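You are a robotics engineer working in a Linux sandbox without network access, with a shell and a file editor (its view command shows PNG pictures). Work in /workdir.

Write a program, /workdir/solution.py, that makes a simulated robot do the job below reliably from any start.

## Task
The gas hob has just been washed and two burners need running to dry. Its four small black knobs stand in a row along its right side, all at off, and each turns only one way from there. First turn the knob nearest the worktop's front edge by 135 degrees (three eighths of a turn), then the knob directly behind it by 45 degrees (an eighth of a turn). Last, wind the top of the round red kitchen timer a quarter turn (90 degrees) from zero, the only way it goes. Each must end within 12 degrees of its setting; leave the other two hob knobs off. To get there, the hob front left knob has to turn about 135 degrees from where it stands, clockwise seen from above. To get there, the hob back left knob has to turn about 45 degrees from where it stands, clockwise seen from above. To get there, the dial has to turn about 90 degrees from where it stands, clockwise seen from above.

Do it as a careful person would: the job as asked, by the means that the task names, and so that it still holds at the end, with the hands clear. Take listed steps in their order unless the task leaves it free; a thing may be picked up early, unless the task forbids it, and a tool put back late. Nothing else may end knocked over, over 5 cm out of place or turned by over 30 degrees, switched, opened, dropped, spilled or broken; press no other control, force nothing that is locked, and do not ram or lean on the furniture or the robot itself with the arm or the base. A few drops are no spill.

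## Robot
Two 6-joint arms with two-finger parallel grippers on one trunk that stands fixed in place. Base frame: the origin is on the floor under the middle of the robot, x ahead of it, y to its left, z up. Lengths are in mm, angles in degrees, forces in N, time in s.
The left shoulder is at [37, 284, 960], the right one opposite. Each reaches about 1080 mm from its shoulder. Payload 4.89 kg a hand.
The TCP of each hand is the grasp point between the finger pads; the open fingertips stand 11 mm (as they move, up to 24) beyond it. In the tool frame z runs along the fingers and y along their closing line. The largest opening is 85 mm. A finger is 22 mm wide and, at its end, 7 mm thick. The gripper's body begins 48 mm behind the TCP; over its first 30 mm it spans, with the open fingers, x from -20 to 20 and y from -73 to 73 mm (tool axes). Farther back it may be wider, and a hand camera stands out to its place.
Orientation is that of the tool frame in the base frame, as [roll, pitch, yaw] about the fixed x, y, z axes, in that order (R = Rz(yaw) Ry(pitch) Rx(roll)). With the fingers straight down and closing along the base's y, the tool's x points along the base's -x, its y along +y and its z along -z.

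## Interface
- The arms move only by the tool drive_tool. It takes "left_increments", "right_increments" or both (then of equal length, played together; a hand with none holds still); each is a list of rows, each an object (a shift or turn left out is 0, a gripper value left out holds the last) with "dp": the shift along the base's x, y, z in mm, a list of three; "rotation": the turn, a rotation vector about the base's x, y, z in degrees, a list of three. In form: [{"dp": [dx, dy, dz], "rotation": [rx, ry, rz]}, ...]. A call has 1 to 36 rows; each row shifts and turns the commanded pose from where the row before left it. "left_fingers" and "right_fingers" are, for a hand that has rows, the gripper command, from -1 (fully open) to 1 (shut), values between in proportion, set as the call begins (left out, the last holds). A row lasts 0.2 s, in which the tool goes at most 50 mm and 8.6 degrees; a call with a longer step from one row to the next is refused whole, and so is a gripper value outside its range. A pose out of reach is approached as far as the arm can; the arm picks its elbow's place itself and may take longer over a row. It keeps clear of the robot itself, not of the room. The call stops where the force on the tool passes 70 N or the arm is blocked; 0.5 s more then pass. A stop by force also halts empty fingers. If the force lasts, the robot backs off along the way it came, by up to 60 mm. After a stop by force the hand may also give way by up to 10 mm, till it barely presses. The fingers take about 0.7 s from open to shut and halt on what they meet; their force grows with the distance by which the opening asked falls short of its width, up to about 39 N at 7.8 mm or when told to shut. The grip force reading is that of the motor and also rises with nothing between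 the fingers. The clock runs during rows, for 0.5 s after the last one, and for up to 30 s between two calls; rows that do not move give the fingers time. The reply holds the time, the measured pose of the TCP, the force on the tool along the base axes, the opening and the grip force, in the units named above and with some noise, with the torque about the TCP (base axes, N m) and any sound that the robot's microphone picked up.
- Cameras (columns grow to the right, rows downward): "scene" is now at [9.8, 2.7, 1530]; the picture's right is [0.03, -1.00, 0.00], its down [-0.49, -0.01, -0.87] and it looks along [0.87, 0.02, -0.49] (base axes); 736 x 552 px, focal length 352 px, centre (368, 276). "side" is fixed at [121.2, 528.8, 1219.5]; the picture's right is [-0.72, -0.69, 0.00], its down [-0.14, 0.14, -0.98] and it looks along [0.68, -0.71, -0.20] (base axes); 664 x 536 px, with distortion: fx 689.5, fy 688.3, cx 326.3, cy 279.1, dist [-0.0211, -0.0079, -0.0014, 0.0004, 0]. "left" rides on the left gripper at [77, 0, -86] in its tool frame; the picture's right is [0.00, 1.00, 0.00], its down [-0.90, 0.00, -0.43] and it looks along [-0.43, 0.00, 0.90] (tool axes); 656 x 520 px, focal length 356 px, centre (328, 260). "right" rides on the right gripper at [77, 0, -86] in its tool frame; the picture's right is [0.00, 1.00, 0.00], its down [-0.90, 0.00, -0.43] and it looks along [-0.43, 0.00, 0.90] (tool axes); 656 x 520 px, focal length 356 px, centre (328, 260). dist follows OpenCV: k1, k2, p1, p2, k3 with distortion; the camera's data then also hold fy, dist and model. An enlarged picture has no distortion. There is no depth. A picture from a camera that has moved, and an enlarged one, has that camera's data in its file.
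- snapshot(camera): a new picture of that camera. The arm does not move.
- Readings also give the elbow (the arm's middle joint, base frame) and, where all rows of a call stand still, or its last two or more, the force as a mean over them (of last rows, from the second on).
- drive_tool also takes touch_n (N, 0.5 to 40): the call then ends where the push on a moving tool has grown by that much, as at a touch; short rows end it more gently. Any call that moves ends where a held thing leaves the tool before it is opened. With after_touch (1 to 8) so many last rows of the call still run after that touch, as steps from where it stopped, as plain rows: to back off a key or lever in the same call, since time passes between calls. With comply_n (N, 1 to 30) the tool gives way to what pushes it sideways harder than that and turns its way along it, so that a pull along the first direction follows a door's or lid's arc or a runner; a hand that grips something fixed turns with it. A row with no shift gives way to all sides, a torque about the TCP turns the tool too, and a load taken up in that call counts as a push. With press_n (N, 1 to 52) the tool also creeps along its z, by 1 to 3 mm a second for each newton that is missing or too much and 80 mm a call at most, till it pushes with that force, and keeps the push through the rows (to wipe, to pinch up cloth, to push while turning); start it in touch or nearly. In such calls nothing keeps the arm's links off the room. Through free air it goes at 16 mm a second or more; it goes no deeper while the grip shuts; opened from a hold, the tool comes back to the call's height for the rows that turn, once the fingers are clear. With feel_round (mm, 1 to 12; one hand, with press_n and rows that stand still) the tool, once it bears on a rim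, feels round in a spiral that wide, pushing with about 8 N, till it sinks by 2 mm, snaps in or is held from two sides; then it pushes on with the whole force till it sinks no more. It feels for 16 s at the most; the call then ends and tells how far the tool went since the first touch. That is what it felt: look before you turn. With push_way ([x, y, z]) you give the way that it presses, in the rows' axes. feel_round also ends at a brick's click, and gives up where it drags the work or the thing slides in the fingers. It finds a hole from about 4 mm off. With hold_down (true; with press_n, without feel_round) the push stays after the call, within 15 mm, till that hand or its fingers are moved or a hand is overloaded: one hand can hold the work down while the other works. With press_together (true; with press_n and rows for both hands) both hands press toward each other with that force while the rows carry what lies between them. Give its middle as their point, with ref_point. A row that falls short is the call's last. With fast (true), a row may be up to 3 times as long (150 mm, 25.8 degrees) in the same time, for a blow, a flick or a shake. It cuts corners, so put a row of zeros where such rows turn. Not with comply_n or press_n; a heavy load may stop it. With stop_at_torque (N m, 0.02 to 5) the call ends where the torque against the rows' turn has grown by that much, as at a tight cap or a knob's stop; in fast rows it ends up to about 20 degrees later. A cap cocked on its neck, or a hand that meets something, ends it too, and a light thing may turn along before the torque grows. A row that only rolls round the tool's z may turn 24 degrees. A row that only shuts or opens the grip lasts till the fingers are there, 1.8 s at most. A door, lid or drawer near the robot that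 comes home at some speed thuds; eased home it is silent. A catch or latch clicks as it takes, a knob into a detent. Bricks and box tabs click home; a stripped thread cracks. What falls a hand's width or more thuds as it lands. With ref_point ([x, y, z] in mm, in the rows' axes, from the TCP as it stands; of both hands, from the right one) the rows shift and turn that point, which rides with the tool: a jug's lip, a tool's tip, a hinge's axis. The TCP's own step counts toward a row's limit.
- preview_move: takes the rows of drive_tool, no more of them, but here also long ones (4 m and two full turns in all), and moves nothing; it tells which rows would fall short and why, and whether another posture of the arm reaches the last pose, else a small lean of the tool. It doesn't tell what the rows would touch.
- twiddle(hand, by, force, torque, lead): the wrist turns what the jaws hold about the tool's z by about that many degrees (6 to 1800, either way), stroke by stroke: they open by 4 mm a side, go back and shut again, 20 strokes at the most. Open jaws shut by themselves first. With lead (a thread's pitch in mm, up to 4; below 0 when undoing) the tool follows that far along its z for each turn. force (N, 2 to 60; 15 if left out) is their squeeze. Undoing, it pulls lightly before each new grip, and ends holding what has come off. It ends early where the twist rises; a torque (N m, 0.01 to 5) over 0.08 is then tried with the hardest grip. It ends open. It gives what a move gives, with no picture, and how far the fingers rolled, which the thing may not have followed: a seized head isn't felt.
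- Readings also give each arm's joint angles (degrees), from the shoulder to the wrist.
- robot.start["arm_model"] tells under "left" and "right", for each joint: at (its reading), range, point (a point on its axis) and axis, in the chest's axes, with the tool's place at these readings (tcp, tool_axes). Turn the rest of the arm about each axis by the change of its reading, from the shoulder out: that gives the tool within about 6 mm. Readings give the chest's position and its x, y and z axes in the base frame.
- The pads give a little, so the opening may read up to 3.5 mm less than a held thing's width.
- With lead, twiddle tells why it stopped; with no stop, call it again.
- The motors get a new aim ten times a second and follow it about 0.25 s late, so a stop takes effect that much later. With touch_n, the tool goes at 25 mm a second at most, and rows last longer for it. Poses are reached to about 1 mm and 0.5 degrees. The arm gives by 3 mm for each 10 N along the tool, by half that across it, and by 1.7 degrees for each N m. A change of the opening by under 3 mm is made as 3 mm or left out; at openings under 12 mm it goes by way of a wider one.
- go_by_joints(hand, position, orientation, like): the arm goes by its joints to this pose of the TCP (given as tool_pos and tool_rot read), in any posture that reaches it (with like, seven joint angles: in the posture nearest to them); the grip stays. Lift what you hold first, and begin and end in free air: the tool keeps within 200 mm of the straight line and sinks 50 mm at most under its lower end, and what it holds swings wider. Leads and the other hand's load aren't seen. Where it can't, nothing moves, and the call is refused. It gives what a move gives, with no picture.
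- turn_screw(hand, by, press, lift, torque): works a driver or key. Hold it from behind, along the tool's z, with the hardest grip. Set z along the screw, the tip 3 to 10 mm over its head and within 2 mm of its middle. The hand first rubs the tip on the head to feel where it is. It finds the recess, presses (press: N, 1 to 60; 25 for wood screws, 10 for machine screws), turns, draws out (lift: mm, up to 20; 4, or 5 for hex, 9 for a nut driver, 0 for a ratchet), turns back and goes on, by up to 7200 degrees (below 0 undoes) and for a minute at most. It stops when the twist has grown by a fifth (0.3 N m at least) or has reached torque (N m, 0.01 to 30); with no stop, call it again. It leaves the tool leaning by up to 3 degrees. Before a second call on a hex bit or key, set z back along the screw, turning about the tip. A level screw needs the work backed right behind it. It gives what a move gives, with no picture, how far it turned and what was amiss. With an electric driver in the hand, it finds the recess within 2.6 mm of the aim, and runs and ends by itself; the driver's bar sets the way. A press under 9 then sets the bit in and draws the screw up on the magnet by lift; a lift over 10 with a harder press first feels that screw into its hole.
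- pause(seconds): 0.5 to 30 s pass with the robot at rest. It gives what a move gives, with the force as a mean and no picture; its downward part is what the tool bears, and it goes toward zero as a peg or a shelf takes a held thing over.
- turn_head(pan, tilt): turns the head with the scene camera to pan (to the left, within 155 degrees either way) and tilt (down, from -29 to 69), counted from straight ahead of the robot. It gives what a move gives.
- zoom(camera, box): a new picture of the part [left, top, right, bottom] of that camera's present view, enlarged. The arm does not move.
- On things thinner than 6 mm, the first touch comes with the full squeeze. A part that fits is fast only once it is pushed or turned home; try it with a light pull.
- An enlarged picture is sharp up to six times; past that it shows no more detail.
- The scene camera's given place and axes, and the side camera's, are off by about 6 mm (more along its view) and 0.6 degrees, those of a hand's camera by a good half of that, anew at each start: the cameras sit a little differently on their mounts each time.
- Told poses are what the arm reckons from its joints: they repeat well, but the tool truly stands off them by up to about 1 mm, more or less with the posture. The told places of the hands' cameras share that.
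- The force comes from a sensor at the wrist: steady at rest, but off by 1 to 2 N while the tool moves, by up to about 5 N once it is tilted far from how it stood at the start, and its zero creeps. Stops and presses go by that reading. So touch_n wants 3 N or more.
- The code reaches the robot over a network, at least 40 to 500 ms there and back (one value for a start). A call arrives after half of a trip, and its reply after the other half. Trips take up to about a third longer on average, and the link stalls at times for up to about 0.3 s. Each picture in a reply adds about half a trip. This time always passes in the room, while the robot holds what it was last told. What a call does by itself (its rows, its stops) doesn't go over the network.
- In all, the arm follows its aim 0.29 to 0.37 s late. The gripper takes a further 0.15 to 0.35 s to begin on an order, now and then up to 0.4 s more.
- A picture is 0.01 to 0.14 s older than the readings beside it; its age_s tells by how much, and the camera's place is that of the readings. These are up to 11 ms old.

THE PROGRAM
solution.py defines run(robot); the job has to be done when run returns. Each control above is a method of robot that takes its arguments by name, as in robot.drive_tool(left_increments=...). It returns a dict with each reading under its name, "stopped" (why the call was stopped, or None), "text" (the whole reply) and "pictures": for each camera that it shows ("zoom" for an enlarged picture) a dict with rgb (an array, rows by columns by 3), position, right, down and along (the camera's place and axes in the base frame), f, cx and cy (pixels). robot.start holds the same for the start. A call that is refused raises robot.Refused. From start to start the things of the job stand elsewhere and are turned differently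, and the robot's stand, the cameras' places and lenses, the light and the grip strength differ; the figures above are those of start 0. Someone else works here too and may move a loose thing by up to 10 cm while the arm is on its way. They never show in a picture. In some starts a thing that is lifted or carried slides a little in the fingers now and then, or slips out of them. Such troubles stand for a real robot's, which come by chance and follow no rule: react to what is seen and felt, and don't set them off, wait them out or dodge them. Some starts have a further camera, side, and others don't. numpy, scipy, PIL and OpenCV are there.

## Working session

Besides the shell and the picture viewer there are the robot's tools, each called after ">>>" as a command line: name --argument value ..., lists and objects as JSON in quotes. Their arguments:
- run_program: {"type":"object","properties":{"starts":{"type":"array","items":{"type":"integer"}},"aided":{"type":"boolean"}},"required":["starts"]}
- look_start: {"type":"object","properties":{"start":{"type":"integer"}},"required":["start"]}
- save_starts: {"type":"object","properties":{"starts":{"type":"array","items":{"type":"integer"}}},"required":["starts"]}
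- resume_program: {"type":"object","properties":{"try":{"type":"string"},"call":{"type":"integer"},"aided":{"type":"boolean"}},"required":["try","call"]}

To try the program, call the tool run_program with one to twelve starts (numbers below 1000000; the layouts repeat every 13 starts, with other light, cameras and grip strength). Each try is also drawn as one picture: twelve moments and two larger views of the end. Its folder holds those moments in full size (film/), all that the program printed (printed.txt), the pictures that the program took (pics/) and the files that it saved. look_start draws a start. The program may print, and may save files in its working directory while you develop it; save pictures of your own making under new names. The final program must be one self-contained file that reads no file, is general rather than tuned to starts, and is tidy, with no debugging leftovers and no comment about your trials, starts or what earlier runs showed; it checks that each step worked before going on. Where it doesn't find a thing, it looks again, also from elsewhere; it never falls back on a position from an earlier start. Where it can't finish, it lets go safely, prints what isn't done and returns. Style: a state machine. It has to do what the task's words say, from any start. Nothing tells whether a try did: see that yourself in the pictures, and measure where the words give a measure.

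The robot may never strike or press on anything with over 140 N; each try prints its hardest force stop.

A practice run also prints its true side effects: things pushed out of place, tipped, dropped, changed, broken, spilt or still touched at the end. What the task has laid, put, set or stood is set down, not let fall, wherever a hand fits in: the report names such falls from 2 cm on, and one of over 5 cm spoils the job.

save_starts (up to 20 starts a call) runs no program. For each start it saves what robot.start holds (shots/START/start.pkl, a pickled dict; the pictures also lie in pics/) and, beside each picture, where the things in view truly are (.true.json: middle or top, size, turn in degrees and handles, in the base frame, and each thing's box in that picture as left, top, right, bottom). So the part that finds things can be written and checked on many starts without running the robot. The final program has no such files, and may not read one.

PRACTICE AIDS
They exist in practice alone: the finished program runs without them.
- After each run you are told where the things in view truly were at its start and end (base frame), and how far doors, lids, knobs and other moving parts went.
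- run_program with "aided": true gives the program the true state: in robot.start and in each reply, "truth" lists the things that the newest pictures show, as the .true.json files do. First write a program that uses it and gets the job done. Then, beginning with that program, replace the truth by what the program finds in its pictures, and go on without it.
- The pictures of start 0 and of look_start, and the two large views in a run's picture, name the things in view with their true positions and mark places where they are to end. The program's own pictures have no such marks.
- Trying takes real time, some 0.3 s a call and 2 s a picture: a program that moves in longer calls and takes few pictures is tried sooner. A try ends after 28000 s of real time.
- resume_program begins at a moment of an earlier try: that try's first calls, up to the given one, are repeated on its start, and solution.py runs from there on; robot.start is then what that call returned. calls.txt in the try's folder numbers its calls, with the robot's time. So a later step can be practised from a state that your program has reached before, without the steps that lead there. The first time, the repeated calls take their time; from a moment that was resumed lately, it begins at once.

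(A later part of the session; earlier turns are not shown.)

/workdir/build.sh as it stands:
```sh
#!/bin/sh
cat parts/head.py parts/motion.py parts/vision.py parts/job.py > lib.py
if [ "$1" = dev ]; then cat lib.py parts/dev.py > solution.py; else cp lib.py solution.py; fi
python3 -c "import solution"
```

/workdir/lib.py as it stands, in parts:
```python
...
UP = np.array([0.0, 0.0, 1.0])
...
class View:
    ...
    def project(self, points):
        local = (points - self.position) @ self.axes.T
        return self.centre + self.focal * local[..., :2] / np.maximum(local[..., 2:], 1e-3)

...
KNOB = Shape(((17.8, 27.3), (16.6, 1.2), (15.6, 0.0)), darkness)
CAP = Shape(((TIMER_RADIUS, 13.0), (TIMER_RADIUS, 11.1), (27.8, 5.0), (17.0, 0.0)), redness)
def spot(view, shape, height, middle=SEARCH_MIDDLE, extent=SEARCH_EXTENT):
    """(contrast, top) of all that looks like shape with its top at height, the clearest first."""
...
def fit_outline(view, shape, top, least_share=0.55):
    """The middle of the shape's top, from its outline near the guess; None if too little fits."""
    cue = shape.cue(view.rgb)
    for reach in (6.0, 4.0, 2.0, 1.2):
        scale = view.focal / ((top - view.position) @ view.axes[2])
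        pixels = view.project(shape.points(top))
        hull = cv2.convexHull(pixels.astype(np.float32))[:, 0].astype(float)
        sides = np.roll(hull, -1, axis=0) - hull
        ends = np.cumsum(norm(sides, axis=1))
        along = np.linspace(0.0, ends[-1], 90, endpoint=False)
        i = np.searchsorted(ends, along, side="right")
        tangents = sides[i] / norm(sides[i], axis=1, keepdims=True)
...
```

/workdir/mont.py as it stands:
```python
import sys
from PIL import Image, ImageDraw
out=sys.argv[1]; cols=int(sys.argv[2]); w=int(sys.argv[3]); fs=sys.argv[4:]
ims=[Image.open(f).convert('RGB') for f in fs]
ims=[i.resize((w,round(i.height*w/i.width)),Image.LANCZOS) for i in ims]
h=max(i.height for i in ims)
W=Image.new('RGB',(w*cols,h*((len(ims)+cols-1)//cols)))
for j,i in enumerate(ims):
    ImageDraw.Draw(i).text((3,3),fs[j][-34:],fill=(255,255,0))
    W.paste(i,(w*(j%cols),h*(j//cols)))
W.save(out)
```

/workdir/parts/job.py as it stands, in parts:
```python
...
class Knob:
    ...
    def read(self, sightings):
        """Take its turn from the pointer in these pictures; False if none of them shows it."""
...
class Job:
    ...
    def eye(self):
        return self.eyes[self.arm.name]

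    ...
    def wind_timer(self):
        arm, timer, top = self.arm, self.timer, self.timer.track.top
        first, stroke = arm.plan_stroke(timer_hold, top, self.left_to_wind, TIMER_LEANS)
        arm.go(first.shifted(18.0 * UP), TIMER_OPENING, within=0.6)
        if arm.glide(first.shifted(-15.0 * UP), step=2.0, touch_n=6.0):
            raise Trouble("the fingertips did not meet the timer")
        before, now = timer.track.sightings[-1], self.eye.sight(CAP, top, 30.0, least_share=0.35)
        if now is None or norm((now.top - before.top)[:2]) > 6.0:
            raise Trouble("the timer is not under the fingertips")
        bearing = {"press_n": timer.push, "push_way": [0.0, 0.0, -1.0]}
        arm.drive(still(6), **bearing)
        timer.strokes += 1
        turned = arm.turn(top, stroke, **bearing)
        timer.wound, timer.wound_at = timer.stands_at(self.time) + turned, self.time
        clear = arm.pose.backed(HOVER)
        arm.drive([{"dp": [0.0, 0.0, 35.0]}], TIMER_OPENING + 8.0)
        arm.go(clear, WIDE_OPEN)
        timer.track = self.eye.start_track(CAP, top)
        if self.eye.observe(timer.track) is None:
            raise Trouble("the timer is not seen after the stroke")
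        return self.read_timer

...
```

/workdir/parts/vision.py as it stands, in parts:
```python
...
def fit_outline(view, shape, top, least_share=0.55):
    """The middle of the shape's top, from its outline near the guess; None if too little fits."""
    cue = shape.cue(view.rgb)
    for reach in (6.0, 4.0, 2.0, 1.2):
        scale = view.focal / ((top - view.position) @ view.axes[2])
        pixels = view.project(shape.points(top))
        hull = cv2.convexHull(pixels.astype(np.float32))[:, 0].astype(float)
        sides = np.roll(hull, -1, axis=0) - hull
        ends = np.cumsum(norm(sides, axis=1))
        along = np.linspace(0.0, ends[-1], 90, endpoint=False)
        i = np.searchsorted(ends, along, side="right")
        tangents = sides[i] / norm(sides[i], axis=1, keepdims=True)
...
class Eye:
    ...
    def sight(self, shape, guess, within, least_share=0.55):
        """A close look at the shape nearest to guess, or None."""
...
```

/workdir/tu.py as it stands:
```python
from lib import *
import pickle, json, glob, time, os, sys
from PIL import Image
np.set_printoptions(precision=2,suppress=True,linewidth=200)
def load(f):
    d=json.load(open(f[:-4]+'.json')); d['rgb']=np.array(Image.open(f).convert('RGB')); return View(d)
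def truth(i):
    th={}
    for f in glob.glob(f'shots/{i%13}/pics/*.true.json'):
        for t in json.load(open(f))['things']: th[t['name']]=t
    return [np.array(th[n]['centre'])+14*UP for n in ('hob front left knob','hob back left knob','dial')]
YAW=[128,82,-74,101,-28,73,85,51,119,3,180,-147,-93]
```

>>> run_program --starts '[1012,52354,77776,123457,250003,333336,404043,500009,612345,700020,888890,999998]'

```text
start 1012: the program ran to its end; ended at 138 s after 98 calls; force stops 0; side effects: none; picture: runs/017_start1012/film.png
truly, at the start (base frame, mm): hob front left knob middle [800.0, 165.0, 930.0], turned to 0.0 degrees (shut 0.0, open 160.0); hob back left knob middle [920.0, 165.0, 930.0], turned to 0.0 degrees (shut 0.0, open 160.0); dial middle [779.0, -112.0, 958.0], turned to 0.0 degrees (shut 0.0, open 355.0); oven temperature dial middle [689.0, 240.0, 810.0], turned to 0.0 degrees (shut 0.0, open 260.0); kitchen timer middle [779.0, -112.0, 927.0], turned -147.0 degrees; oven mode dial middle [689.0, 580.0, 810.0], turned to 0.0 degrees (shut 0.0, open 270.0)
truly, at the end (base frame, mm): hob front left knob middle [800.0, 165.0, 930.0], turned to 135.0 degrees (shut 0.0, open 160.0); hob back left knob middle [920.0, 165.0, 930.0], turned to 45.3 degrees (shut 0.0, open 160.0); dial middle [779.0, -112.0, 958.0], turned to 89.2 degrees (shut 0.0, open 355.0)
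truly, parts that move: hob front left knob turns from 0 (shut) to 160 (open) degrees: 0 at the start, 0 to 135 on the way, 135 at the end; hob back left knob turns from 0 (shut) to 160 (open) degrees: 0 at the start, 0 to 45.3 on the way, 45.3 at the end; dial turns from 0 (shut) to 355 (open) degrees: 0 at the start, 0 to 91 on the way, 89.2 at the end; oven temperature dial turns from 0 (shut) to 260 (open) degrees: 0 at the start, 0 to 0 on the way, 0 at the end; oven mode dial turns from 0 (shut) to 270 (open) degrees: 0 at the start, 0 to 0 on the way, 0 at the end; hob back right knob turns from 0 (shut) to 160 (open) degrees: 0 at the start, 0 to 0 on the way, 0 at the end; hob front right knob turns from 0 (shut) to 160 (open) degrees: 0 at the start, 0 to 0 on the way, 0 at the end; top cutlery unit drawer slides from 0 (shut) to 445 (open) mm: 0 at the start, 0 to 0 on the way, 0 at the end
The front knob stands at 135.5 degrees.
The second knob stands at 45.3 degrees.
The timer stands at 0.0 degrees.
The timer stands at 87.5 degrees.
The timer stands at 90.5 degrees.
Both knobs and the timer are set.

start 52354: the program ran to its end; ended at 293 s after 174 calls; force stops 0; side effects: none; picture: runs/017_start52354/film.png
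truly, at the start (base frame, mm): hob front left knob middle [750.0, 65.0, 930.0], turned to 0.0 degrees (shut 0.0, open 160.0); hob back left knob middle [870.0, 65.0, 930.0], turned to 0.0 degrees (shut 0.0, open 160.0); dial middle [980.0, -272.0, 958.0], turned to 0.0 degrees (shut 0.0, open 355.0); oven temperature dial middle [639.0, 140.0, 810.0], turned to 0.0 degrees (shut 0.0, open 260.0)
truly, at the end (base frame, mm): hob front left knob middle [750.0, 65.0, 930.0], turned to 134.2 degrees (shut 0.0, open 160.0); hob back left knob middle [870.0, 65.0, 930.0], turned to 45.0 degrees (shut 0.0, open 160.0); dial middle [980.0, -272.0, 958.0], turned to 86.9 degrees (shut 0.0, open 355.0); oven mode dial middle [639.0, 480.0, 810.0], turned to 0.0 degrees (shut 0.0, open 270.0)
truly, parts that move: hob front left knob turns from 0 (shut) to 160 (open) degrees: 0 at the start, 0 to 134.5 on the way, 134.2 at the end; hob back left knob turns from 0 (shut) to 160 (open) degrees: 0 at the start, 0 to 45 on the way, 45 at the end; dial turns from 0 (shut) to 355 (open) degrees: 0 at the start, 0 to 88.7 on the way, 86.9 at the end; oven temperature dial turns from 0 (shut) to 260 (open) degrees: 0 at the start, 0 to 0 on the way, 0 at the end; oven mode dial turns from 0 (shut) to 270 (open) degrees: 0 at the start, 0 to 0 on the way, 0 at the end; hob back right knob turns from 0 (shut) to 160 (open) degrees: 0 at the start, 0 to 0 on the way, 0 at the end; hob front right knob turns from 0 (shut) to 160 (open) degrees: 0 at the start, 0 to 0 on the way, 0 at the end; top cutlery unit drawer slides from 0 (shut) to 445 (open) mm: 0 at the start, 0 to 0 on the way, 0 at the end
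The front knob stands at 133.6 degrees.
The second knob stands at 44.8 degrees.
The timer stands at 0.0 degrees.
The timer stands at 45.0 degrees.
The timer stands at 69.5 degrees.
wind_timer: the timer is not under the fingertips
The timer stands at 65.5 degrees.
wind_timer: the timer is not under the fingertips
The timer stands at 61.1 degrees.
The timer stands at 88.6 degrees.
Both knobs and the timer are set.

start 77776: the program ran to its end; ended at 139 s after 92 calls; force stops 0; side effects: none; picture: runs/017_start77776/film.png
truly, at the start (base frame, mm): hob front left knob middle [750.0, 165.0, 930.0], turned to 0.0 degrees (shut 0.0, open 160.0); hob back left knob middle [870.0, 165.0, 930.0], turned to 0.0 degrees (shut 0.0, open 160.0); dial middle [952.0, 77.0, 958.0], turned to 0.0 degrees (shut 0.0, open 355.0); oven temperature dial middle [639.0, 240.0, 810.0], turned to 0.0 degrees (shut 0.0, open 260.0); oven mode dial middle [639.0, 580.0, 810.0], turned to 0.0 degrees (shut 0.0, open 270.0)
truly, at the end (base frame, mm): hob front left knob middle [750.0, 165.0, 930.0], turned to 135.3 degrees (shut 0.0, open 160.0); hob back left knob middle [870.0, 165.0, 930.0], turned to 45.2 degrees (shut 0.0, open 160.0); dial middle [952.0, 77.0, 958.0], turned to 89.9 degrees (shut 0.0, open 355.0); oven mode dial middle [639.0, 580.0, 810.0], turned to 0.0 degrees (shut 0.0, open 270.0); oven temperature dial middle [639.0, 240.0, 810.0], turned to 0.0 degrees (shut 0.0, open 260.0)
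truly, parts that move: hob front left knob turns from 0 (shut) to 160 (open) degrees: 0 at the start, 0 to 135.3 on the way, 135.3 at the end; hob back left knob turns from 0 (shut) to 160 (open) degrees: 0 at the start, 0 to 45.2 on the way, 45.2 at the end; dial turns from 0 (shut) to 355 (open) degrees: 0 at the start, 0 to 90.9 on the way, 89.9 at the end; oven temperature dial turns from 0 (shut) to 260 (open) degrees: 0 at the start, 0 to 0 on the way, 0 at the end; oven mode dial turns from 0 (shut) to 270 (open) degrees: 0 at the start, 0 to 0 on the way, 0 at the end; hob back right knob turns from 0 (shut) to 160 (open) degrees: 0 at the start, 0 to 0 on the way, 0 at the end; hob front right knob turns from 0 (shut) to 160 (open) degrees: 0 at the start, 0 to 0 on the way, 0 at the end; top cutlery unit drawer slides from 0 (shut) to 445 (open) mm: 0 at the start, 0 to 0 on the way, 0 at the end
The front knob stands at 134.7 degrees.
The second knob stands at 45.5 degrees.
The timer stands at 0.0 degrees.
The timer stands at 45.5 degrees.
The timer stands at 90.5 degrees.
Both knobs and the timer are set.

start 123457: the program ran to its end; ended at 111 s after 75 calls; force stops 0; side effects: none; picture: runs/017_start123457/film.png
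truly, at the start (base frame, mm): hob front left knob middle [800.0, 165.0, 930.0], turned to 0.0 degrees (shut 0.0, open 160.0); hob back left knob middle [920.0, 165.0, 930.0], turned to 0.0 degrees (shut 0.0, open 160.0); dial middle [791.0, 33.0, 958.0], turned to 0.0 degrees (shut 0.0, open 355.0); kitchen timer middle [791.0, 33.0, 927.0], turned 3.0 degrees; oven temperature dial middle [689.0, 240.0, 810.0], turned to 0.0 degrees (shut 0.0, open 260.0); oven mode dial middle [689.0, 580.0, 810.0], turned to 0.0 degrees (shut 0.0, open 270.0)
truly, at the end (base frame, mm): hob front left knob middle [800.0, 165.0, 930.0], turned to 135.2 degrees (shut 0.0, open 160.0); hob back left knob middle [920.0, 165.0, 930.0], turned to 44.8 degrees (shut 0.0, open 160.0); dial middle [791.0, 33.0, 958.0], turned to 89.2 degrees (shut 0.0, open 355.0)
truly, parts that move: hob front left knob turns from 0 (shut) to 160 (open) degrees: 0 at the start, 0 to 135.2 on the way, 135.2 at the end; hob back left knob turns from 0 (shut) to 160 (open) degrees: 0 at the start, 0 to 44.8 on the way, 44.8 at the end; dial turns from 0 (shut) to 355 (open) degrees: 0 at the start, 0 to 90.7 on the way, 89.2 at the end; oven temperature dial turns from 0 (shut) to 260 (open) degrees: 0 at the start, 0 to 0 on the way, 0 at the end; oven mode dial turns from 0 (shut) to 270 (open) degrees: 0 at the start, 0 to 0 on the way, 0 at the end; hob back right knob turns from 0 (shut) to 160 (open) degrees: 0 at the start, 0 to 0 on the way, 0 at the end; hob front right knob turns from 0 (shut) to 160 (open) degrees: 0 at the start, 0 to 0 on the way, 0 at the end; top cutlery unit drawer slides from 0 (shut) to 445 (open) mm: 0 at the start, 0 to 0 on the way, 0 at the end
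The front knob stands at 135.4 degrees.
The second knob stands at 44.5 degrees.
The timer stands at 0.0 degrees.
The timer stands at 91.0 degrees.
Both knobs and the timer are set.

start 250003: the program ran to its end; ended at 105 s after 76 calls; force stops 0; side effects: none; picture: runs/017_start250003/film.png
truly, at the start (base frame, mm): hob front left knob middle [750.0, 165.0, 930.0], turned to 0.0 degrees (shut 0.0, open 160.0); hob back left knob middle [870.0, 165.0, 930.0], turned to 0.0 degrees (shut 0.0, open 160.0); dial middle [667.0, -161.0, 958.0], turned to 0.0 degrees (shut 0.0, open 355.0); kitchen timer middle [667.0, -161.0, 927.0], turned 128.0 degrees; oven temperature dial middle [639.0, 240.0, 810.0], turned to 0.0 degrees (shut 0.0, open 260.0)
truly, at the end (base frame, mm): hob front left knob middle [750.0, 165.0, 930.0], turned to 135.0 degrees (shut 0.0, open 160.0); hob back left knob middle [870.0, 165.0, 930.0], turned to 45.4 degrees (shut 0.0, open 160.0); dial middle [667.0, -161.0, 958.0], turned to 87.8 degrees (shut 0.0, open 355.0); kitchen timer middle [667.0, -161.0, 927.0], turned 128.0 degrees; oven mode dial middle [639.0, 580.0, 810.0], turned to 0.0 degrees (shut 0.0, open 270.0); oven temperature dial middle [639.0, 240.0, 810.0], turned to 0.0 degrees (shut 0.0, open 260.0)
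truly, parts that move: hob front left knob turns from 0 (shut) to 160 (open) degrees: 0 at the start, 0 to 135 on the way, 135 at the end; hob back left knob turns from 0 (shut) to 160 (open) degrees: 0 at the start, 0 to 45.4 on the way, 45.4 at the end; dial turns from 0 (shut) to 355 (open) degrees: 0 at the start, 0 to 89.2 on the way, 87.8 at the end; oven temperature dial turns from 0 (shut) to 260 (open) degrees: 0 at the start, 0 to 0 on the way, 0 at the end; oven mode dial turns from 0 (shut) to 270 (open) degrees: 0 at the start, 0 to 0 on the way, 0 at the end; hob back right knob turns from 0 (shut) to 160 (open) degrees: 0 at the start, 0 to 0 on the way, 0 at the end; hob front right knob turns from 0 (shut) to 160 (open) degrees: 0 at the start, 0 to 0 on the way, 0 at the end; top cutlery unit drawer slides from 0 (shut) to 445 (open) mm: 0 at the start, 0 to 0 on the way, 0 at the end
The front knob stands at 135.9 degrees.
The second knob stands at 44.9 degrees.
The timer stands at 0.0 degrees.
The timer stands at 89.0 degrees.
Both knobs and the timer are set.

start 333336: the program ran to its end; ended at 221 s after 130 calls; force stops 0; side effects: none; picture: runs/017_start333336/film.png
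truly, at the start (base frame, mm): hob front left knob middle [750.0, 65.0, 930.0], turned to 0.0 degrees (shut 0.0, open 160.0); hob back left knob middle [870.0, 65.0, 930.0], turned to 0.0 degrees (shut 0.0, open 160.0); dial middle [980.0, -272.0, 958.0], turned to 0.0 degrees (shut 0.0, open 355.0); oven temperature dial middle [639.0, 140.0, 810.0], turned to 0.0 degrees (shut 0.0, open 260.0); oven mode dial middle [639.0, 480.0, 810.0], turned to 0.0 degrees (shut 0.0, open 270.0)
truly, at the end (base frame, mm): hob front left knob middle [750.0, 65.0, 930.0], turned to 134.5 degrees (shut 0.0, open 160.0); hob back left knob middle [870.0, 65.0, 930.0], turned to 44.8 degrees (shut 0.0, open 160.0); dial middle [980.0, -272.0, 958.0], turned to 88.3 degrees (shut 0.0, open 355.0); blue spatula middle [713.0, 727.0, 1052.0], turned -117.0 degrees; oven mode dial middle [639.0, 480.0, 810.0], turned to 0.0 degrees (shut 0.0, open 270.0); jam spoon middle [670.0, 780.0, 1064.0], turned -173.0 degrees; yellow spoon rest middle [720.0, 661.0, 918.0], turned 8.0 degrees
truly, parts that move: hob front left knob turns from 0 (shut) to 160 (open) degrees: 0 at the start, 0 to 134.7 on the way, 134.5 at the end; hob back left knob turns from 0 (shut) to 160 (open) degrees: 0 at the start, 0 to 44.8 on the way, 44.8 at the end; dial turns from 0 (shut) to 355 (open) degrees: 0 at the start, 0 to 91.1 on the way, 88.3 at the end; oven temperature dial turns from 0 (shut) to 260 (open) degrees: 0 at the start, 0 to 0 on the way, 0 at the end; oven mode dial turns from 0 (shut) to 270 (open) degrees: 0 at the start, 0 to 0 on the way, 0 at the end; hob back right knob turns from 0 (shut) to 160 (open) degrees: 0 at the start, 0 to 0 on the way, 0 at the end; hob front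 right knob turns from 0 (shut) to 160 (open) degrees: 0 at the start, 0 to 0 on the way, 0 at the end; top cutlery unit drawer slides from 0 (shut) to 445 (open) mm: 0 at the start, 0 to 0 on the way, 0 at the end
The front knob stands at 134.4 degrees.
The second knob stands at 44.6 degrees.
The timer stands at 0.0 degrees.
The timer stands at 45.0 degrees.
The timer stands at 62.5 degrees.
The timer stands at 91.5 degrees.
Both knobs and the timer are set.

start 404043: the program ran to its end; ended at 199 s after 120 calls; force stops 0; side effects: none; picture: runs/017_start404043/film.png
truly, at the start (base frame, mm): hob front left knob middle [750.0, 65.0, 930.0], turned to 0.0 degrees (shut 0.0, open 160.0); hob back left knob middle [870.0, 65.0, 930.0], turned to 0.0 degrees (shut 0.0, open 160.0); dial middle [980.0, -272.0, 958.0], turned to 0.0 degrees (shut 0.0, open 355.0); oven temperature dial middle [639.0, 140.0, 810.0], turned to 0.0 degrees (shut 0.0, open 260.0); oven mode dial middle [639.0, 480.0, 810.0], turned to 0.0 degrees (shut 0.0, open 270.0)
truly, at the end (base frame, mm): hob front left knob middle [750.0, 65.0, 930.0], turned to 134.4 degrees (shut 0.0, open 160.0); hob back left knob middle [870.0, 65.0, 930.0], turned to 45.2 degrees (shut 0.0, open 160.0); dial middle [980.0, -272.0, 958.0], turned to 88.2 degrees (shut 0.0, open 355.0); blue spatula middle [713.0, 727.0, 1052.0], turned -117.0 degrees; oven mode dial middle [639.0, 480.0, 810.0], turned to 0.0 degrees (shut 0.0, open 270.0); jam spoon middle [670.0, 780.0, 1064.0], turned -173.0 degrees; yellow spoon rest middle [720.0, 661.0, 918.0], turned 8.0 degrees
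truly, parts that move: hob front left knob turns from 0 (shut) to 160 (open) degrees: 0 at the start, 0 to 134.4 on the way, 134.4 at the end; hob back left knob turns from 0 (shut) to 160 (open) degrees: 0 at the start, 0 to 45.2 on the way, 45.2 at the end; dial turns from 0 (shut) to 355 (open) degrees: 0 at the start, 0 to 90 on the way, 88.2 at the end; oven temperature dial turns from 0 (shut) to 260 (open) degrees: 0 at the start, 0 to 0 on the way, 0 at the end; oven mode dial turns from 0 (shut) to 270 (open) degrees: 0 at the start, 0 to 0 on the way, 0 at the end; hob back right knob turns from 0 (shut) to 160 (open) degrees: 0 at the start, 0 to 0 on the way, 0 at the end; hob front right knob turns from 0 (shut) to 160 (open) degrees: 0 at the start, 0 to 0 on the way, 0 at the end; top cutlery unit drawer slides from 0 (shut) to 445 (open) mm: 0 at the start, 0 to 0 on the way, 0 at the end
The front knob stands at 133.8 degrees.
The second knob stands at 44.9 degrees.
The timer stands at 0.0 degrees.
The timer stands at 43.5 degrees.
The timer stands at 63.5 degrees.
The timer stands at 89.5 degrees.
Both knobs and the timer are set.

start 500009: the program ran to its end; ended at 205 s after 123 calls; force stops 0; side effects: none; picture: runs/017_start500009/film.png
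truly, at the start (base frame, mm): hob front left knob middle [750.0, 65.0, 930.0], turned to 0.0 degrees (shut 0.0, open 160.0); hob back left knob middle [870.0, 65.0, 930.0], turned to 0.0 degrees (shut 0.0, open 160.0); dial middle [980.0, -272.0, 958.0], turned to 0.0 degrees (shut 0.0, open 355.0); oven temperature dial middle [639.0, 140.0, 810.0], turned to 0.0 degrees (shut 0.0, open 260.0); oven mode dial middle [639.0, 480.0, 810.0], turned to 0.0 degrees (shut 0.0, open 270.0)
truly, at the end (base frame, mm): hob front left knob middle [750.0, 65.0, 930.0], turned to 134.4 degrees (shut 0.0, open 160.0); hob back left knob middle [870.0, 65.0, 930.0], turned to 45.0 degrees (shut 0.0, open 160.0); dial middle [980.0, -272.0, 958.0], turned to 88.7 degrees (shut 0.0, open 355.0); oven mode dial middle [639.0, 480.0, 810.0], turned to 0.0 degrees (shut 0.0, open 270.0); jam spoon middle [670.0, 780.0, 1064.0], turned -173.0 degrees; yellow spoon rest middle [720.0, 661.0, 918.0], turned 8.0 degrees
truly, parts that move: hob front left knob turns from 0 (shut) to 160 (open) degrees: 0 at the start, 0 to 134.4 on the way, 134.4 at the end; hob back left knob turns from 0 (shut) to 160 (open) degrees: 0 at the start, 0 to 45 on the way, 45 at the end; dial turns from 0 (shut) to 355 (open) degrees: 0 at the start, 0 to 90.5 on the way, 88.7 at the end; oven temperature dial turns from 0 (shut) to 260 (open) degrees: 0 at the start, 0 to 0 on the way, 0 at the end; oven mode dial turns from 0 (shut) to 270 (open) degrees: 0 at the start, 0 to 0 on the way, 0 at the end; hob back right knob turns from 0 (shut) to 160 (open) degrees: 0 at the start, 0 to 0 on the way, 0 at the end; hob front right knob turns from 0 (shut) to 160 (open) degrees: 0 at the start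, 0 to 0 on the way, 0 at the end; top cutlery unit drawer slides from 0 (shut) to 445 (open) mm: 0 at the start, 0 to 0 on the way, 0 at the end
The front knob stands at 135.3 degrees.
The second knob stands at 44.5 degrees.
The timer stands at 0.0 degrees.
The timer stands at 37.5 degrees.
The timer stands at 62.0 degrees.
The timer stands at 91.0 degrees.
Both knobs and the timer are set.

start 612345: the program ran to its end; ended at 111 s after 75 calls; force stops 0; side effects: none; picture: runs/017_start612345/film.png
truly, at the start (base frame, mm): hob front left knob middle [750.0, 115.0, 930.0], turned to 0.0 degrees (shut 0.0, open 160.0); hob back left knob middle [870.0, 115.0, 930.0], turned to 0.0 degrees (shut 0.0, open 160.0); dial middle [652.0, -38.0, 958.0], turned to 0.0 degrees (shut 0.0, open 355.0); kitchen timer middle [652.0, -38.0, 927.0], turned 85.0 degrees; oven temperature dial middle [639.0, 190.0, 810.0], turned to 0.0 degrees (shut 0.0, open 260.0)
truly, at the end (base frame, mm): hob front left knob middle [750.0, 115.0, 930.0], turned to 135.1 degrees (shut 0.0, open 160.0); hob back left knob middle [870.0, 115.0, 930.0], turned to 45.1 degrees (shut 0.0, open 160.0); dial middle [652.0, -38.0, 958.0], turned to 90.1 degrees (shut 0.0, open 355.0); oven mode dial middle [639.0, 530.0, 810.0], turned to 0.0 degrees (shut 0.0, open 270.0); blue spatula middle [713.0, 777.0, 1052.0], turned -117.0 degrees
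truly, parts that move: hob front left knob turns from 0 (shut) to 160 (open) degrees: 0 at the start, 0 to 135.1 on the way, 135.1 at the end; hob back left knob turns from 0 (shut) to 160 (open) degrees: 0 at the start, 0 to 45.1 on the way, 45.1 at the end; dial turns from 0 (shut) to 355 (open) degrees: 0 at the start, 0 to 91.9 on the way, 90.1 at the end; oven temperature dial turns from 0 (shut) to 260 (open) degrees: 0 at the start, 0 to 0 on the way, 0 at the end; oven mode dial turns from 0 (shut) to 270 (open) degrees: 0 at the start, 0 to 0 on the way, 0 at the end; hob back right knob turns from 0 (shut) to 160 (open) degrees: 0 at the start, 0 to 0 on the way, 0 at the end; hob front right knob turns from 0 (shut) to 160 (open) degrees: 0 at the start, 0 to 0 on the way, 0 at the end; top cutlery unit drawer slides from 0 (shut) to 445 (open) mm: 0 at the start, 0 to 0 on the way, 0 at the end
The front knob stands at 135.3 degrees.
The second knob stands at 44.5 degrees.
The timer stands at 0.0 degrees.
The timer stands at 91.5 degrees.
Both knobs and the timer are set.

start 700020: the program ran to its end; ended at 120 s after 74 calls; force stops 0; side effects: none; picture: runs/017_start700020/film.png
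truly, at the start (base frame, mm): hob front left knob middle [800.0, 165.0, 930.0], turned to 0.0 degrees (shut 0.0, open 160.0); hob back left knob middle [920.0, 165.0, 930.0], turned to 0.0 degrees (shut 0.0, open 160.0); dial middle [791.0, 33.0, 958.0], turned to 0.0 degrees (shut 0.0, open 355.0); oven temperature dial middle [689.0, 240.0, 810.0], turned to 0.0 degrees (shut 0.0, open 260.0); oven mode dial middle [689.0, 580.0, 810.0], turned to 0.0 degrees (shut 0.0, open 270.0); kitchen timer middle [791.0, 33.0, 927.0], turned 3.0 degrees
truly, at the end (base frame, mm): hob front left knob middle [800.0, 165.0, 930.0], turned to 135.1 degrees (shut 0.0, open 160.0); hob back left knob middle [920.0, 165.0, 930.0], turned to 45.1 degrees (shut 0.0, open 160.0); dial middle [791.0, 33.0, 958.0], turned to 89.7 degrees (shut 0.0, open 355.0)
truly, parts that move: hob front left knob turns from 0 (shut) to 160 (open) degrees: 0 at the start, 0 to 135.1 on the way, 135.1 at the end; hob back left knob turns from 0 (shut) to 160 (open) degrees: 0 at the start, 0 to 45.1 on the way, 45.1 at the end; dial turns from 0 (shut) to 355 (open) degrees: 0 at the start, 0 to 91.4 on the way, 89.7 at the end; oven temperature dial turns from 0 (shut) to 260 (open) degrees: 0 at the start, 0 to 0 on the way, 0 at the end; oven mode dial turns from 0 (shut) to 270 (open) degrees: 0 at the start, 0 to 0 on the way, 0 at the end; hob back right knob turns from 0 (shut) to 160 (open) degrees: 0 at the start, 0 to 0 on the way, 0 at the end; hob front right knob turns from 0 (shut) to 160 (open) degrees: 0 at the start, 0 to 0 on the way, 0 at the end; top cutlery unit drawer slides from 0 (shut) to 445 (open) mm: 0 at the start, 0 to 0 on the way, 0 at the end
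The front knob stands at 136.2 degrees.
The second knob stands at 44.7 degrees.
The timer stands at 0.0 degrees.
The timer stands at 91.0 degrees.
Both knobs and the timer are set.

start 888890: the program ran to its end; ended at 124 s after 73 calls; force stops 0; side effects: none; picture: runs/017_start888890/film.png
truly, at the start (base frame, mm): hob front left knob middle [800.0, 65.0, 930.0], turned to 0.0 degrees (shut 0.0, open 160.0); hob back left knob middle [920.0, 65.0, 930.0], turned to 0.0 degrees (shut 0.0, open 160.0); dial middle [711.0, -44.0, 958.0], turned to 0.0 degrees (shut 0.0, open 355.0); oven temperature dial middle [689.0, 140.0, 810.0], turned to 0.0 degrees (shut 0.0, open 260.0); kitchen timer middle [711.0, -44.0, 927.0], turned -74.0 degrees; oven mode dial middle [689.0, 480.0, 810.0], turned to 0.0 degrees (shut 0.0, open 270.0)
truly, at the end (base frame, mm): hob front left knob middle [800.0, 65.0, 930.0], turned to 134.4 degrees (shut 0.0, open 160.0); hob back left knob middle [920.0, 65.0, 930.0], turned to 45.0 degrees (shut 0.0, open 160.0); dial middle [711.0, -44.0, 958.0], turned to 89.8 degrees (shut 0.0, open 355.0); blue spatula middle [763.0, 727.0, 1052.0], turned -117.0 degrees; oven mode dial middle [689.0, 480.0, 810.0], turned to 0.0 degrees (shut 0.0, open 270.0); jam spoon middle [720.0, 780.0, 1064.0], turned -173.0 degrees
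truly, parts that move: hob front left knob turns from 0 (shut) to 160 (open) degrees: 0 at the start, 0 to 134.4 on the way, 134.4 at the end; hob back left knob turns from 0 (shut) to 160 (open) degrees: 0 at the start, 0 to 45 on the way, 45 at the end; dial turns from 0 (shut) to 355 (open) degrees: 0 at the start, 0 to 91.2 on the way, 89.8 at the end; oven temperature dial turns from 0 (shut) to 260 (open) degrees: 0 at the start, 0 to 0 on the way, 0 at the end; oven mode dial turns from 0 (shut) to 270 (open) degrees: 0 at the start, 0 to 0 on the way, 0 at the end; hob back right knob turns from 0 (shut) to 160 (open) degrees: 0 at the start, 0 to 0 on the way, 0 at the end; hob front right knob turns from 0 (shut) to 160 (open) degrees: 0 at the start, 0 to 0 on the way, 0 at the end; top cutlery unit drawer slides from 0 (shut) to 445 (open) mm: 0 at the start, 0 to 0 on the way, 0 at the end
The front knob stands at 135.3 degrees.
The second knob stands at 45.4 degrees.
The timer stands at 0.0 degrees.
The timer stands at 90.5 degrees.
Both knobs and the timer are set.

start 999998: the program ran to its end; ended at 114 s after 94 calls; force stops 0; side effects: none; picture: runs/017_start999998/film.png
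truly, at the start (base frame, mm): hob front left knob middle [750.0, 115.0, 930.0], turned to 0.0 degrees (shut 0.0, open 160.0); hob back left knob middle [870.0, 115.0, 930.0], turned to 0.0 degrees (shut 0.0, open 160.0); dial middle [871.0, -235.0, 958.0], turned to 0.0 degrees (shut 0.0, open 355.0); oven temperature dial middle [639.0, 190.0, 810.0], turned to 0.0 degrees (shut 0.0, open 260.0); kitchen timer middle [871.0, -235.0, 927.0], turned -93.0 degrees
truly, at the end (base frame, mm): hob front left knob middle [750.0, 115.0, 930.0], turned to 134.6 degrees (shut 0.0, open 160.0); hob back left knob middle [870.0, 115.0, 930.0], turned to 45.3 degrees (shut 0.0, open 160.0); dial middle [871.0, -235.0, 958.0], turned to 90.4 degrees (shut 0.0, open 355.0); oven mode dial middle [639.0, 530.0, 810.0], turned to 0.0 degrees (shut 0.0, open 270.0); blue spatula middle [713.0, 777.0, 1052.0], turned -117.0 degrees
truly, parts that move: hob front left knob turns from 0 (shut) to 160 (open) degrees: 0 at the start, 0 to 134.6 on the way, 134.6 at the end; hob back left knob turns from 0 (shut) to 160 (open) degrees: 0 at the start, 0 to 45.3 on the way, 45.3 at the end; dial turns from 0 (shut) to 355 (open) degrees: 0 at the start, 0 to 91.3 on the way, 90.4 at the end; oven temperature dial turns from 0 (shut) to 260 (open) degrees: 0 at the start, 0 to 0 on the way, 0 at the end; oven mode dial turns from 0 (shut) to 270 (open) degrees: 0 at the start, 0 to 0 on the way, 0 at the end; hob back right knob turns from 0 (shut) to 160 (open) degrees: 0 at the start, 0 to 0 on the way, 0 at the end; hob front right knob turns from 0 (shut) to 160 (open) degrees: 0 at the start, 0 to 0 on the way, 0 at the end; top cutlery unit drawer slides from 0 (shut) to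 445 (open) mm: 0 at the start, 0 to 0 on the way, 0 at the end
The front knob stands at 133.4 degrees.
The second knob stands at 45.3 degrees.
The timer stands at 0.0 degrees.
The timer stands at 85.0 degrees.
The timer stands at 91.0 degrees.
Both knobs and the timer are set.
```

```bash
cd /workdir; cat > /tmp/t8.py <<'E'
import sys; sys.path.insert(0,'/workdir')
from tu import *
# all wide hand pictures taken with the fingertips on the cap
out=[]
for d in sorted(glob.glob('runs/0*_start*')):
    st=int(d.split('start')[1]); tr=truth(st)[2]
    for f in sorted(glob.glob(d+'/pics/*_left.png')+glob.glob(d+'/pics/*_right.png')):
        j=json.load(open(f[:-4]+'.json'))
        p=np.array(j['position'])
        if abs(norm(p-tr)-129)>9 or p[2]>1100: continue
        out.append((f,st))
        v=load(f); sp=spot(v,CAP,972.,tr,30.)
        n=int(f.split('/')[-1][:3]); z=f'{d}/pics/{n+1:03d}_zoom.png'
        ok=None
        if sp and os.path.exists(z): ok=fit_outline(load(z),CAP,sp[0][1],0.35)
        if not sp or ok is None or sp[0][0]<0.6: print(f[5:],[(round(float(c),2),t-tr) for c,t in sp],os.path.exists(z),ok)
print(len(out)); pickle.dump(out,open('unders.pkl','wb'))
E
python3 /tmp/t8.py
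```

```text
008_start10/pics/077_left.png [(0.86, array([-12.,   3.,   0.]))] False None
013_start1000/pics/080_right.png [(0.91, array([-3., -6.,  0.]))] False None
013_start1003/pics/077_right.png [(0.85, array([ 0., -3.,  0.]))] False None
013_start1006/pics/111_right.png [(0.9, array([-6.,  0.,  0.]))] False None
013_start1010/pics/077_left.png [(0.89, array([-9.,  0.,  0.]))] False None
014_start1006/pics/089_right.png [(0.78, array([-6.,  0.,  0.]))] False None
015_start1006/pics/088_right.png [(0.81, array([3., 3., 0.]))] False None
016_start1006/pics/089_right.png [(0.79, array([3., 3., 0.]))] False None
78
```

```bash
cd /workdir && cat > /tmp/t9.py <<'E'
import sys; sys.path.insert(0,'/workdir')
from tu import *
d='runs/017_start52354'; tr=truth(52354)[2]
fs=sorted(glob.glob(d+'/pics/*.png'))
for i,f in enumerate(fs):
    n=int(f.split('/')[-1][:3])
    if n<105: continue
    v=load(f)
    if v.position[2]>1450: print(f[-14:],'head'); continue
    if 'zoom' in f:
        r=[fit_outline(v,CAP,t,0.35) for _,t in sp[:2]]
        print('    ',f[-12:],[None if x is None else x-tr for x in r])
    else:
        sp=spot(v,CAP,972.,tr,30.)
        print(f[-13:],v.position,'%.0f'%norm(v.position-tr),[(round(float(c),2),t-tr) for c,t in sp],end='')
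E
python3 /tmp/t9.py
```

```text
105_right.png [ 883.9 -334.1 1117.2] 185 [(0.99, array([ 0., -3.,  0.]))]     106_zoom.png [array([ 4.87,  2.37, -3.92])]
110_right.png [ 899.7 -324.6 1056.5] 128 [(0.85, array([-3., -3.,  0.]))]     111_zoom.png [array([ 4.85,  2.68, -3.61])]
117_right.png [ 865.5 -239.  1112. ] 184 [(0.98, array([-3.,  0.,  0.]))]     118_zoom.png [array([ 4.35, -1.98, -3.86])]
120_right.png [1010.7 -185.3 1141.3] 193 [(0.98, array([0., 9., 0.]))]     121_zoom.png [array([-0.83,  0.79, -5.63])]
124_right.png [ 863.1 -264.7 1119.7] 189 [(0.97, array([-3.,  0.,  0.]))]     125_zoom.png [array([ 4.55, -1.13, -4.02])]
127_right.png [ 864.6 -289.9 1118.4] 187 [(0.98, array([-3.,  0.,  0.]))]     128_zoom.png [array([ 4.94, -0.29, -4.12])]
131_right.png [ 870.7 -312.2 1118. ] 187 [(0.99, array([-3.,  0.,  0.]))]     132_zoom.png [array([ 5.26,  1.09, -3.94])]
135_right.png [ 890.2 -306.5 1056.4] 128 [(0.85, array([-3., -3.,  0.]))]     136_zoom.png [array([ 5.1 ,  1.34, -3.76])]
s/143_zoom.png head
145_right.png [ 795.7 -298.3 1216.4] 307 [(1.0, array([-3.,  0.,  0.]))]     146_zoom.png [array([ 5.06, -0.41, -4.41])]
149_right.png [1010.4 -185.5 1140.6] 192 [(0.99, array([0., 9., 0.]))]     150_zoom.png [array([-0.91,  0.73, -5.78])]
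152_right.png [ 862.5 -261.7 1119.2] 189 [(0.98, array([-3.,  0.,  0.]))]     153_zoom.png [array([ 4.44, -1.12, -4.04])]
155_right.png [ 864.8 -288.2 1118.2] 187 [(0.99, array([-3.,  0.,  0.]))]     156_zoom.png [array([ 5.01,  0.06, -4.16])]
159_right.png [ 872.5 -317.2 1118.4] 187 [(0.99, array([-3.,  0.,  0.]))]     160_zoom.png [array([ 5.27,  1.32, -4.03])]
163_right.png [ 891.2 -309.9 1056.3] 128 [(0.84, array([-3., -3.,  0.]))]     164_zoom.png [array([ 5.09,  1.6 , -3.64])]
s/170_zoom.png head
s/172_zoom.png head
175_right.png [ 795.3 -299.2 1215.5] 307 [(1.0, array([-3.,  0.,  0.]))]     176_zoom.png [array([ 5.02, -0.23, -4.46])]
178_right.png [1009.1 -186.7 1142.2] 193 [(0.99, array([0., 9., 0.]))]     179_zoom.png [array([-1.1 ,  0.74, -5.71])]
181_right.png [ 864.1 -256.  1118.6] 188 [(0.97, array([-3.,  0.,  0.]))]     182_zoom.png [array([ 4.4 , -1.39, -3.98])]
185_right.png [ 864.2 -289.7 1118.3] 187 [(0.99, array([-3.,  0.,  0.]))]     186_zoom.png [array([ 4.94,  0.29, -3.9 ])]
188_right.png [ 873.6 -320.2 1118.1] 187 [(0.99, array([-3.,  0.,  0.]))]     189_zoom.png [array([ 5.21,  1.39, -4.19])]
195_right.png [ 891.9 -312.7 1055.7] 128 [(0.84, array([-3., -3.,  0.]))]     196_zoom.png [array([ 5.21,  1.87, -3.92])]
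201_right.png [ 859.6 -254.1 1114.4] 187 [(0.96, array([-3.,  0.,  0.]))]     202_zoom.png [array([ 4.62, -1.47, -4.08])]
205_right.png [1010.9 -184.8 1140.7] 192 [(0.98, array([0., 9., 0.]))]     206_zoom.png [array([-0.55,  0.91, -5.51])]
```

```bash
cd /workdir && cat > /tmp/t10.py <<'E'
import sys; sys.path.insert(0,'/workdir')
from tu import *
d='runs/017_start52354/pics/'; tr=truth(52354)[2]
for w,z in (('135_right','136_zoom'),('163_right','164_zoom'),('195_right','196_zoom')):
    W,Z=load(d+w+'.png'),load(d+z+'.png')
    for dz in (-6,-3,0,3,6):
      line=f'{z} dz {dz}: '
      for off in ([0,0],[1,1],[-1,1],[1.4,-1]):
        g=tr+np.array([*off,dz]); sp=spot(W,CAP,g[2],g,30.)
        r=fit_outline(Z,CAP,sp[0][1],0.35)
        line+=f'{(sp[0][1]-tr)[:2]}->{None if r is None else np.round(r-tr,1)}  '
      print(line)
E
python3 /tmp/t10.py; python3 mont.py /tmp/m.png 2 600 runs/017_start52354/pics/135_right.png runs/017_start52354/pics/136_zoom.png
```

```text
136_zoom dz -6: [0. 3.]->[ 5.1  1.3 -3.8]  [ 1. -2.]->[ 5.1  1.3 -3.8]  [-1.  1.]->[ 5.1  1.3 -3.8]  [ 1.4 -4. ]->[ 5.1  1.3 -3.8]  
136_zoom dz -3: [-3.  0.]->[ 5.1  1.3 -3.7]  [-2. -2.]->[ 5.1  1.3 -3.8]  [-1. -2.]->[ 5.1  1.3 -3.8]  [-1.6 -4. ]->[ 5.1  1.3 -3.8]  
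136_zoom dz 0: [-3. -3.]->[ 5.1  1.3 -3.8]  [-5. -2.]->[ 5.1  1.3 -3.7]  [-4. -2.]->[ 5.1  1.3 -3.8]  [-4.6 -1. ]->[ 5.1  1.3 -3.8]  
136_zoom dz 3: [-6. -3.]->[ 5.1  1.3 -3.7]  [-8. -2.]->None  [-7. -2.]->[ 5.1  1.3 -3.8]  [-7.6 -4. ]->None  
136_zoom dz 6: [-9. -3.]->[ 5.1  1.3 -3.8]  [-8. -5.]->[ 5.1  1.3 -3.8]  [-10.  -5.]->[ 5.1  1.3 -3.8]  [-10.6  -4. ]->None  
164_zoom dz -6: [0. 3.]->[ 5.1  1.6 -3.6]  [ 1. -2.]->[ 5.1  1.6 -3.6]  [-1.  1.]->[ 5.1  1.6 -3.6]  [-1.6  2. ]->[ 5.1  1.6 -3.6]  
164_zoom dz -3: [-3.  0.]->[ 5.1  1.6 -3.6]  [-2.  1.]->[ 5.1  1.6 -3.6]  [-1. -2.]->[ 5.1  1.6 -3.6]  [-1.6 -1. ]->[ 5.1  1.6 -3.6]  
164_zoom dz 0: [-3. -3.]->[ 5.1  1.6 -3.6]  [-5. -2.]->None  [-4. -2.]->[ 5.1  1.6 -3.6]  [-4.6 -1. ]->[ 5.1  1.6 -3.6]  
164_zoom dz 3: [-6. -3.]->[ 5.1  1.6 -3.6]  [-5. -5.]->[ 5.1  1.6 -3.6]  [-7. -2.]->[ 5.1  1.6 -3.6]  [-7.6 -4. ]->None  
164_zoom dz 6: [-9. -3.]->None  [-8. -5.]->None  [-10.  -5.]->None  [-7.6 -4. ]->[ 5.1  1.6 -3.6]  
196_zoom dz -6: [0. 3.]->[ 5.2  1.9 -3.9]  [ 1. -2.]->[ 5.2  1.9 -3.9]  [-1.  1.]->[ 5.2  1.9 -3.9]  [-1.6  2. ]->[ 5.2  1.9 -3.9]  
196_zoom dz -3: [ 0. -3.]->[ 5.2  1.9 -3.9]  [-2. -2.]->[ 5.2  1.9 -3.9]  [-1. -2.]->[ 5.2  1.9 -3.9]  [-1.6 -1. ]->[ 5.2  1.9 -3.9]  
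196_zoom dz 0: [-3. -3.]->[ 5.2  1.9 -3.9]  [-5. -2.]->[ 5.2  1.9 -3.9]  [-4. -2.]->[ 5.2  1.9 -3.9]  [-4.6 -1. ]->[ 5.2  1.9 -3.9]  
196_zoom dz 3: [-6. -3.]->[ 5.2  1.9 -3.9]  [-5. -5.]->[ 5.2  1.9 -3.9]  [-7. -2.]->[ 5.2  1.9 -3.9]  [-7.6 -4. ]->None  
196_zoom dz 6: [-9. -6.]->None  [-8. -5.]->[ 5.2  1.9 -3.9]  [-10.  -5.]->None  [-10.6  -4. ]->None  
```

View /tmp/m.png

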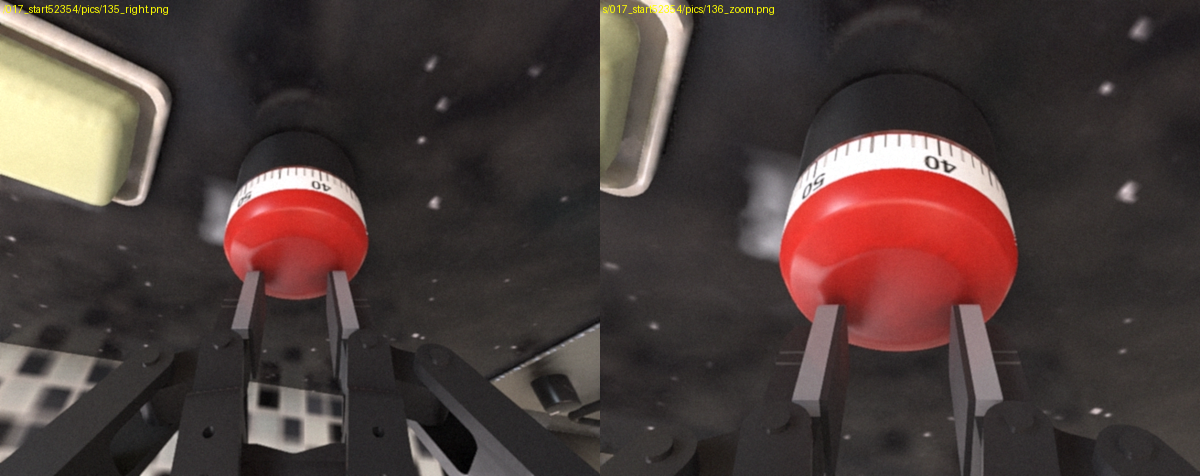

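```bash
cd /workdir && nproc && cat > /tmp/t11.py <<'E'
import sys,os; os.environ['OMP_NUM_THREADS']='1'; os.environ['OPENBLAS_NUM_THREADS']='1'; sys.path.insert(0,'/workdir')
from tu import *
import lib, inspect
from multiprocessing import Pool
src=inspect.getsource(lib.fit_outline)
V={}
for name,seq in (('old','(6.0, 4.0, 2.0, 1.2)'),('66','(6.0, 6.0, 4.0, 2.0, 1.2)'),('86','(8.0, 6.0, 4.0, 2.0, 1.2)'),('642 2','(6.0, 6.0, 4.0, 4.0, 2.0, 1.2)')):
    ns=dict(vars(lib)); exec(src.replace('(6.0, 4.0, 2.0, 1.2)',seq),ns); V[name]=ns['fit_outline']
jobs=[]
for d in sorted(glob.glob('runs/01[37]_start*')):
    st=int(d.split('start')[1]); fs=sorted(glob.glob(d+'/pics/*.png'))
    for a,b in zip(fs,fs[1:]):
        if 'zoom' in b and ('left' in a or 'right' in a): jobs.append((st,a,b))
def work(j):
    st,a,b=j; tr=truth(st); W,Z=load(a),load(b)
    if Z.position[2]>1450: return None
    k=int(np.argmin([norm(Z.project(t-15*UP)-np.array(Z.rgb.shape[1::-1])/2) for t in tr]))
    sh=KNOB if k<2 else CAP; under=k==2 and norm(Z.position-tr[2])<138 and Z.position[2]<1100
    rng=np.random.default_rng(hash(b)%1000); res=[]
    for dz in (-9,9):
        g=tr[k]+np.array([*rng.uniform(-1.5,1.5,2),dz]); sp=spot(W,sh,g[2],g,30.)
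        if not sp: res.append(None); continue
        res.append([f(Z,sh,sp[0][1],0.35 if under else 0.55) for f in V.values()])
    return ('knob' if k<2 else 'under' if under else 'cap'),b,res
with Pool() as p: R=[r for r in p.map(work,jobs[::1]) if r]
for kind in ('knob','cap','under'):
    rs=[r for r in R if r[0]==kind]; al=[x for r in rs for x in r[2]]
    print(kind,len(al),'nospot',sum(x is None for x in al),{n:sum(x is not None and x[i] is None for x in al) for i,n in enumerate(V)},
      'incons',{n:sum(all(x is not None and x[i] is not None for x in r[2]) and norm(r[2][0][i]-r[2][1][i])>1.5 for r in rs) for i,n in enumerate(V)})
E
time timeout 570 python3 /tmp/t11.py
```

```text
2
knob 480 nospot 0 {'old': 0, '66': 0, '86': 0, '642 2': 0} incons {'old': np.int64(0), '66': np.int64(0), '86': np.int64(0), '642 2': np.int64(0)}
cap 454 nospot 0 {'old': 0, '66': 0, '86': 0, '642 2': 0} incons {'old': np.int64(0), '66': np.int64(0), '86': np.int64(0), '642 2': np.int64(0)}
under 82 nospot 0 {'old': 13, '66': 10, '86': 2, '642 2': 10} incons {'old': np.int64(0), '66': np.int64(0), '86': np.int64(0), '642 2': np.int64(0)}
real	1m14.116s
user	2m16.660s
sys	0m7.865s
```

```bash
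cd /workdir && python3 - <<'E'
p='parts/vision.py'; s=open(p).read()
s=s.replace("for reach in (6.0, 4.0, 2.0, 1.2):","for reach in (8.0, 6.0, 4.0, 2.0, 1.2):"); open(p,'w').write(s)
p='parts/job.py'; s=open(p).read()
s=s.replace("""        before, now = timer.track.sightings[-1], self.eye.sight(CAP, top, 30.0, least_share=0.35)
""","""        before = timer.track.sightings[-1]
        now = self.eye.sight(CAP, before.top, 30.0, least_share=0.35)
"""); open(p,'w').write(s)
E
./build.sh; diff final_v1.py solution.py; md5sum solution.py; cp solution.py final_v2.py
cat > /tmp/t12.py <<'E'
import sys; sys.path.insert(0,'/workdir')
from tu import *
n=bad=0; worst=0
for d in sorted(glob.glob('runs/0*_start*')):
    st=int(d.split('start')[1]); tr=truth(st)[2]; fs=sorted(glob.glob(d+'/pics/*.png'))
    for i,(a,b) in enumerate(zip(fs,fs[1:])):
        if 'zoom' not in b or 'zoom' in a or i<2 or 'side' in a: continue
        p=np.array(json.load(open(b[:-4]+'.json'))['position'])
        if norm(p-tr)>138 or p[2]>1100: continue
        W0,Z0,W,Z=map(load,fs[i-2:i+2])
        before=fit_outline(Z0,CAP,spot(W0,CAP,972.,tr,40.)[0][1])
        for off in ([0,0,0],[1,1,1],[-1,1,-1],[1.4,-1,1.5]):
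            g=before+off; now=fit_outline(Z,CAP,spot(W,CAP,g[2],g,30.)[0][1],0.35); n+=1
            if now is None: bad+=1; print(b)
            else: worst=max(worst,norm((now-before)[:2]))
print(n,bad,worst)
E
python3 /tmp/t12.py
```

```text
391c391
<     for reach in (6.0, 4.0, 2.0, 1.2):
---
>     for reach in (8.0, 6.0, 4.0, 2.0, 1.2):
856c856,857
<         before, now = timer.track.sightings[-1], self.eye.sight(CAP, top, 30.0, least_share=0.35)
---
>         before = timer.track.sightings[-1]
>         now = self.eye.sight(CAP, before.top, 30.0, least_share=0.35)
14cbcffd0bfbf45e2f1fd09b24028984  solution.py
300 0 1.261853465819881
```

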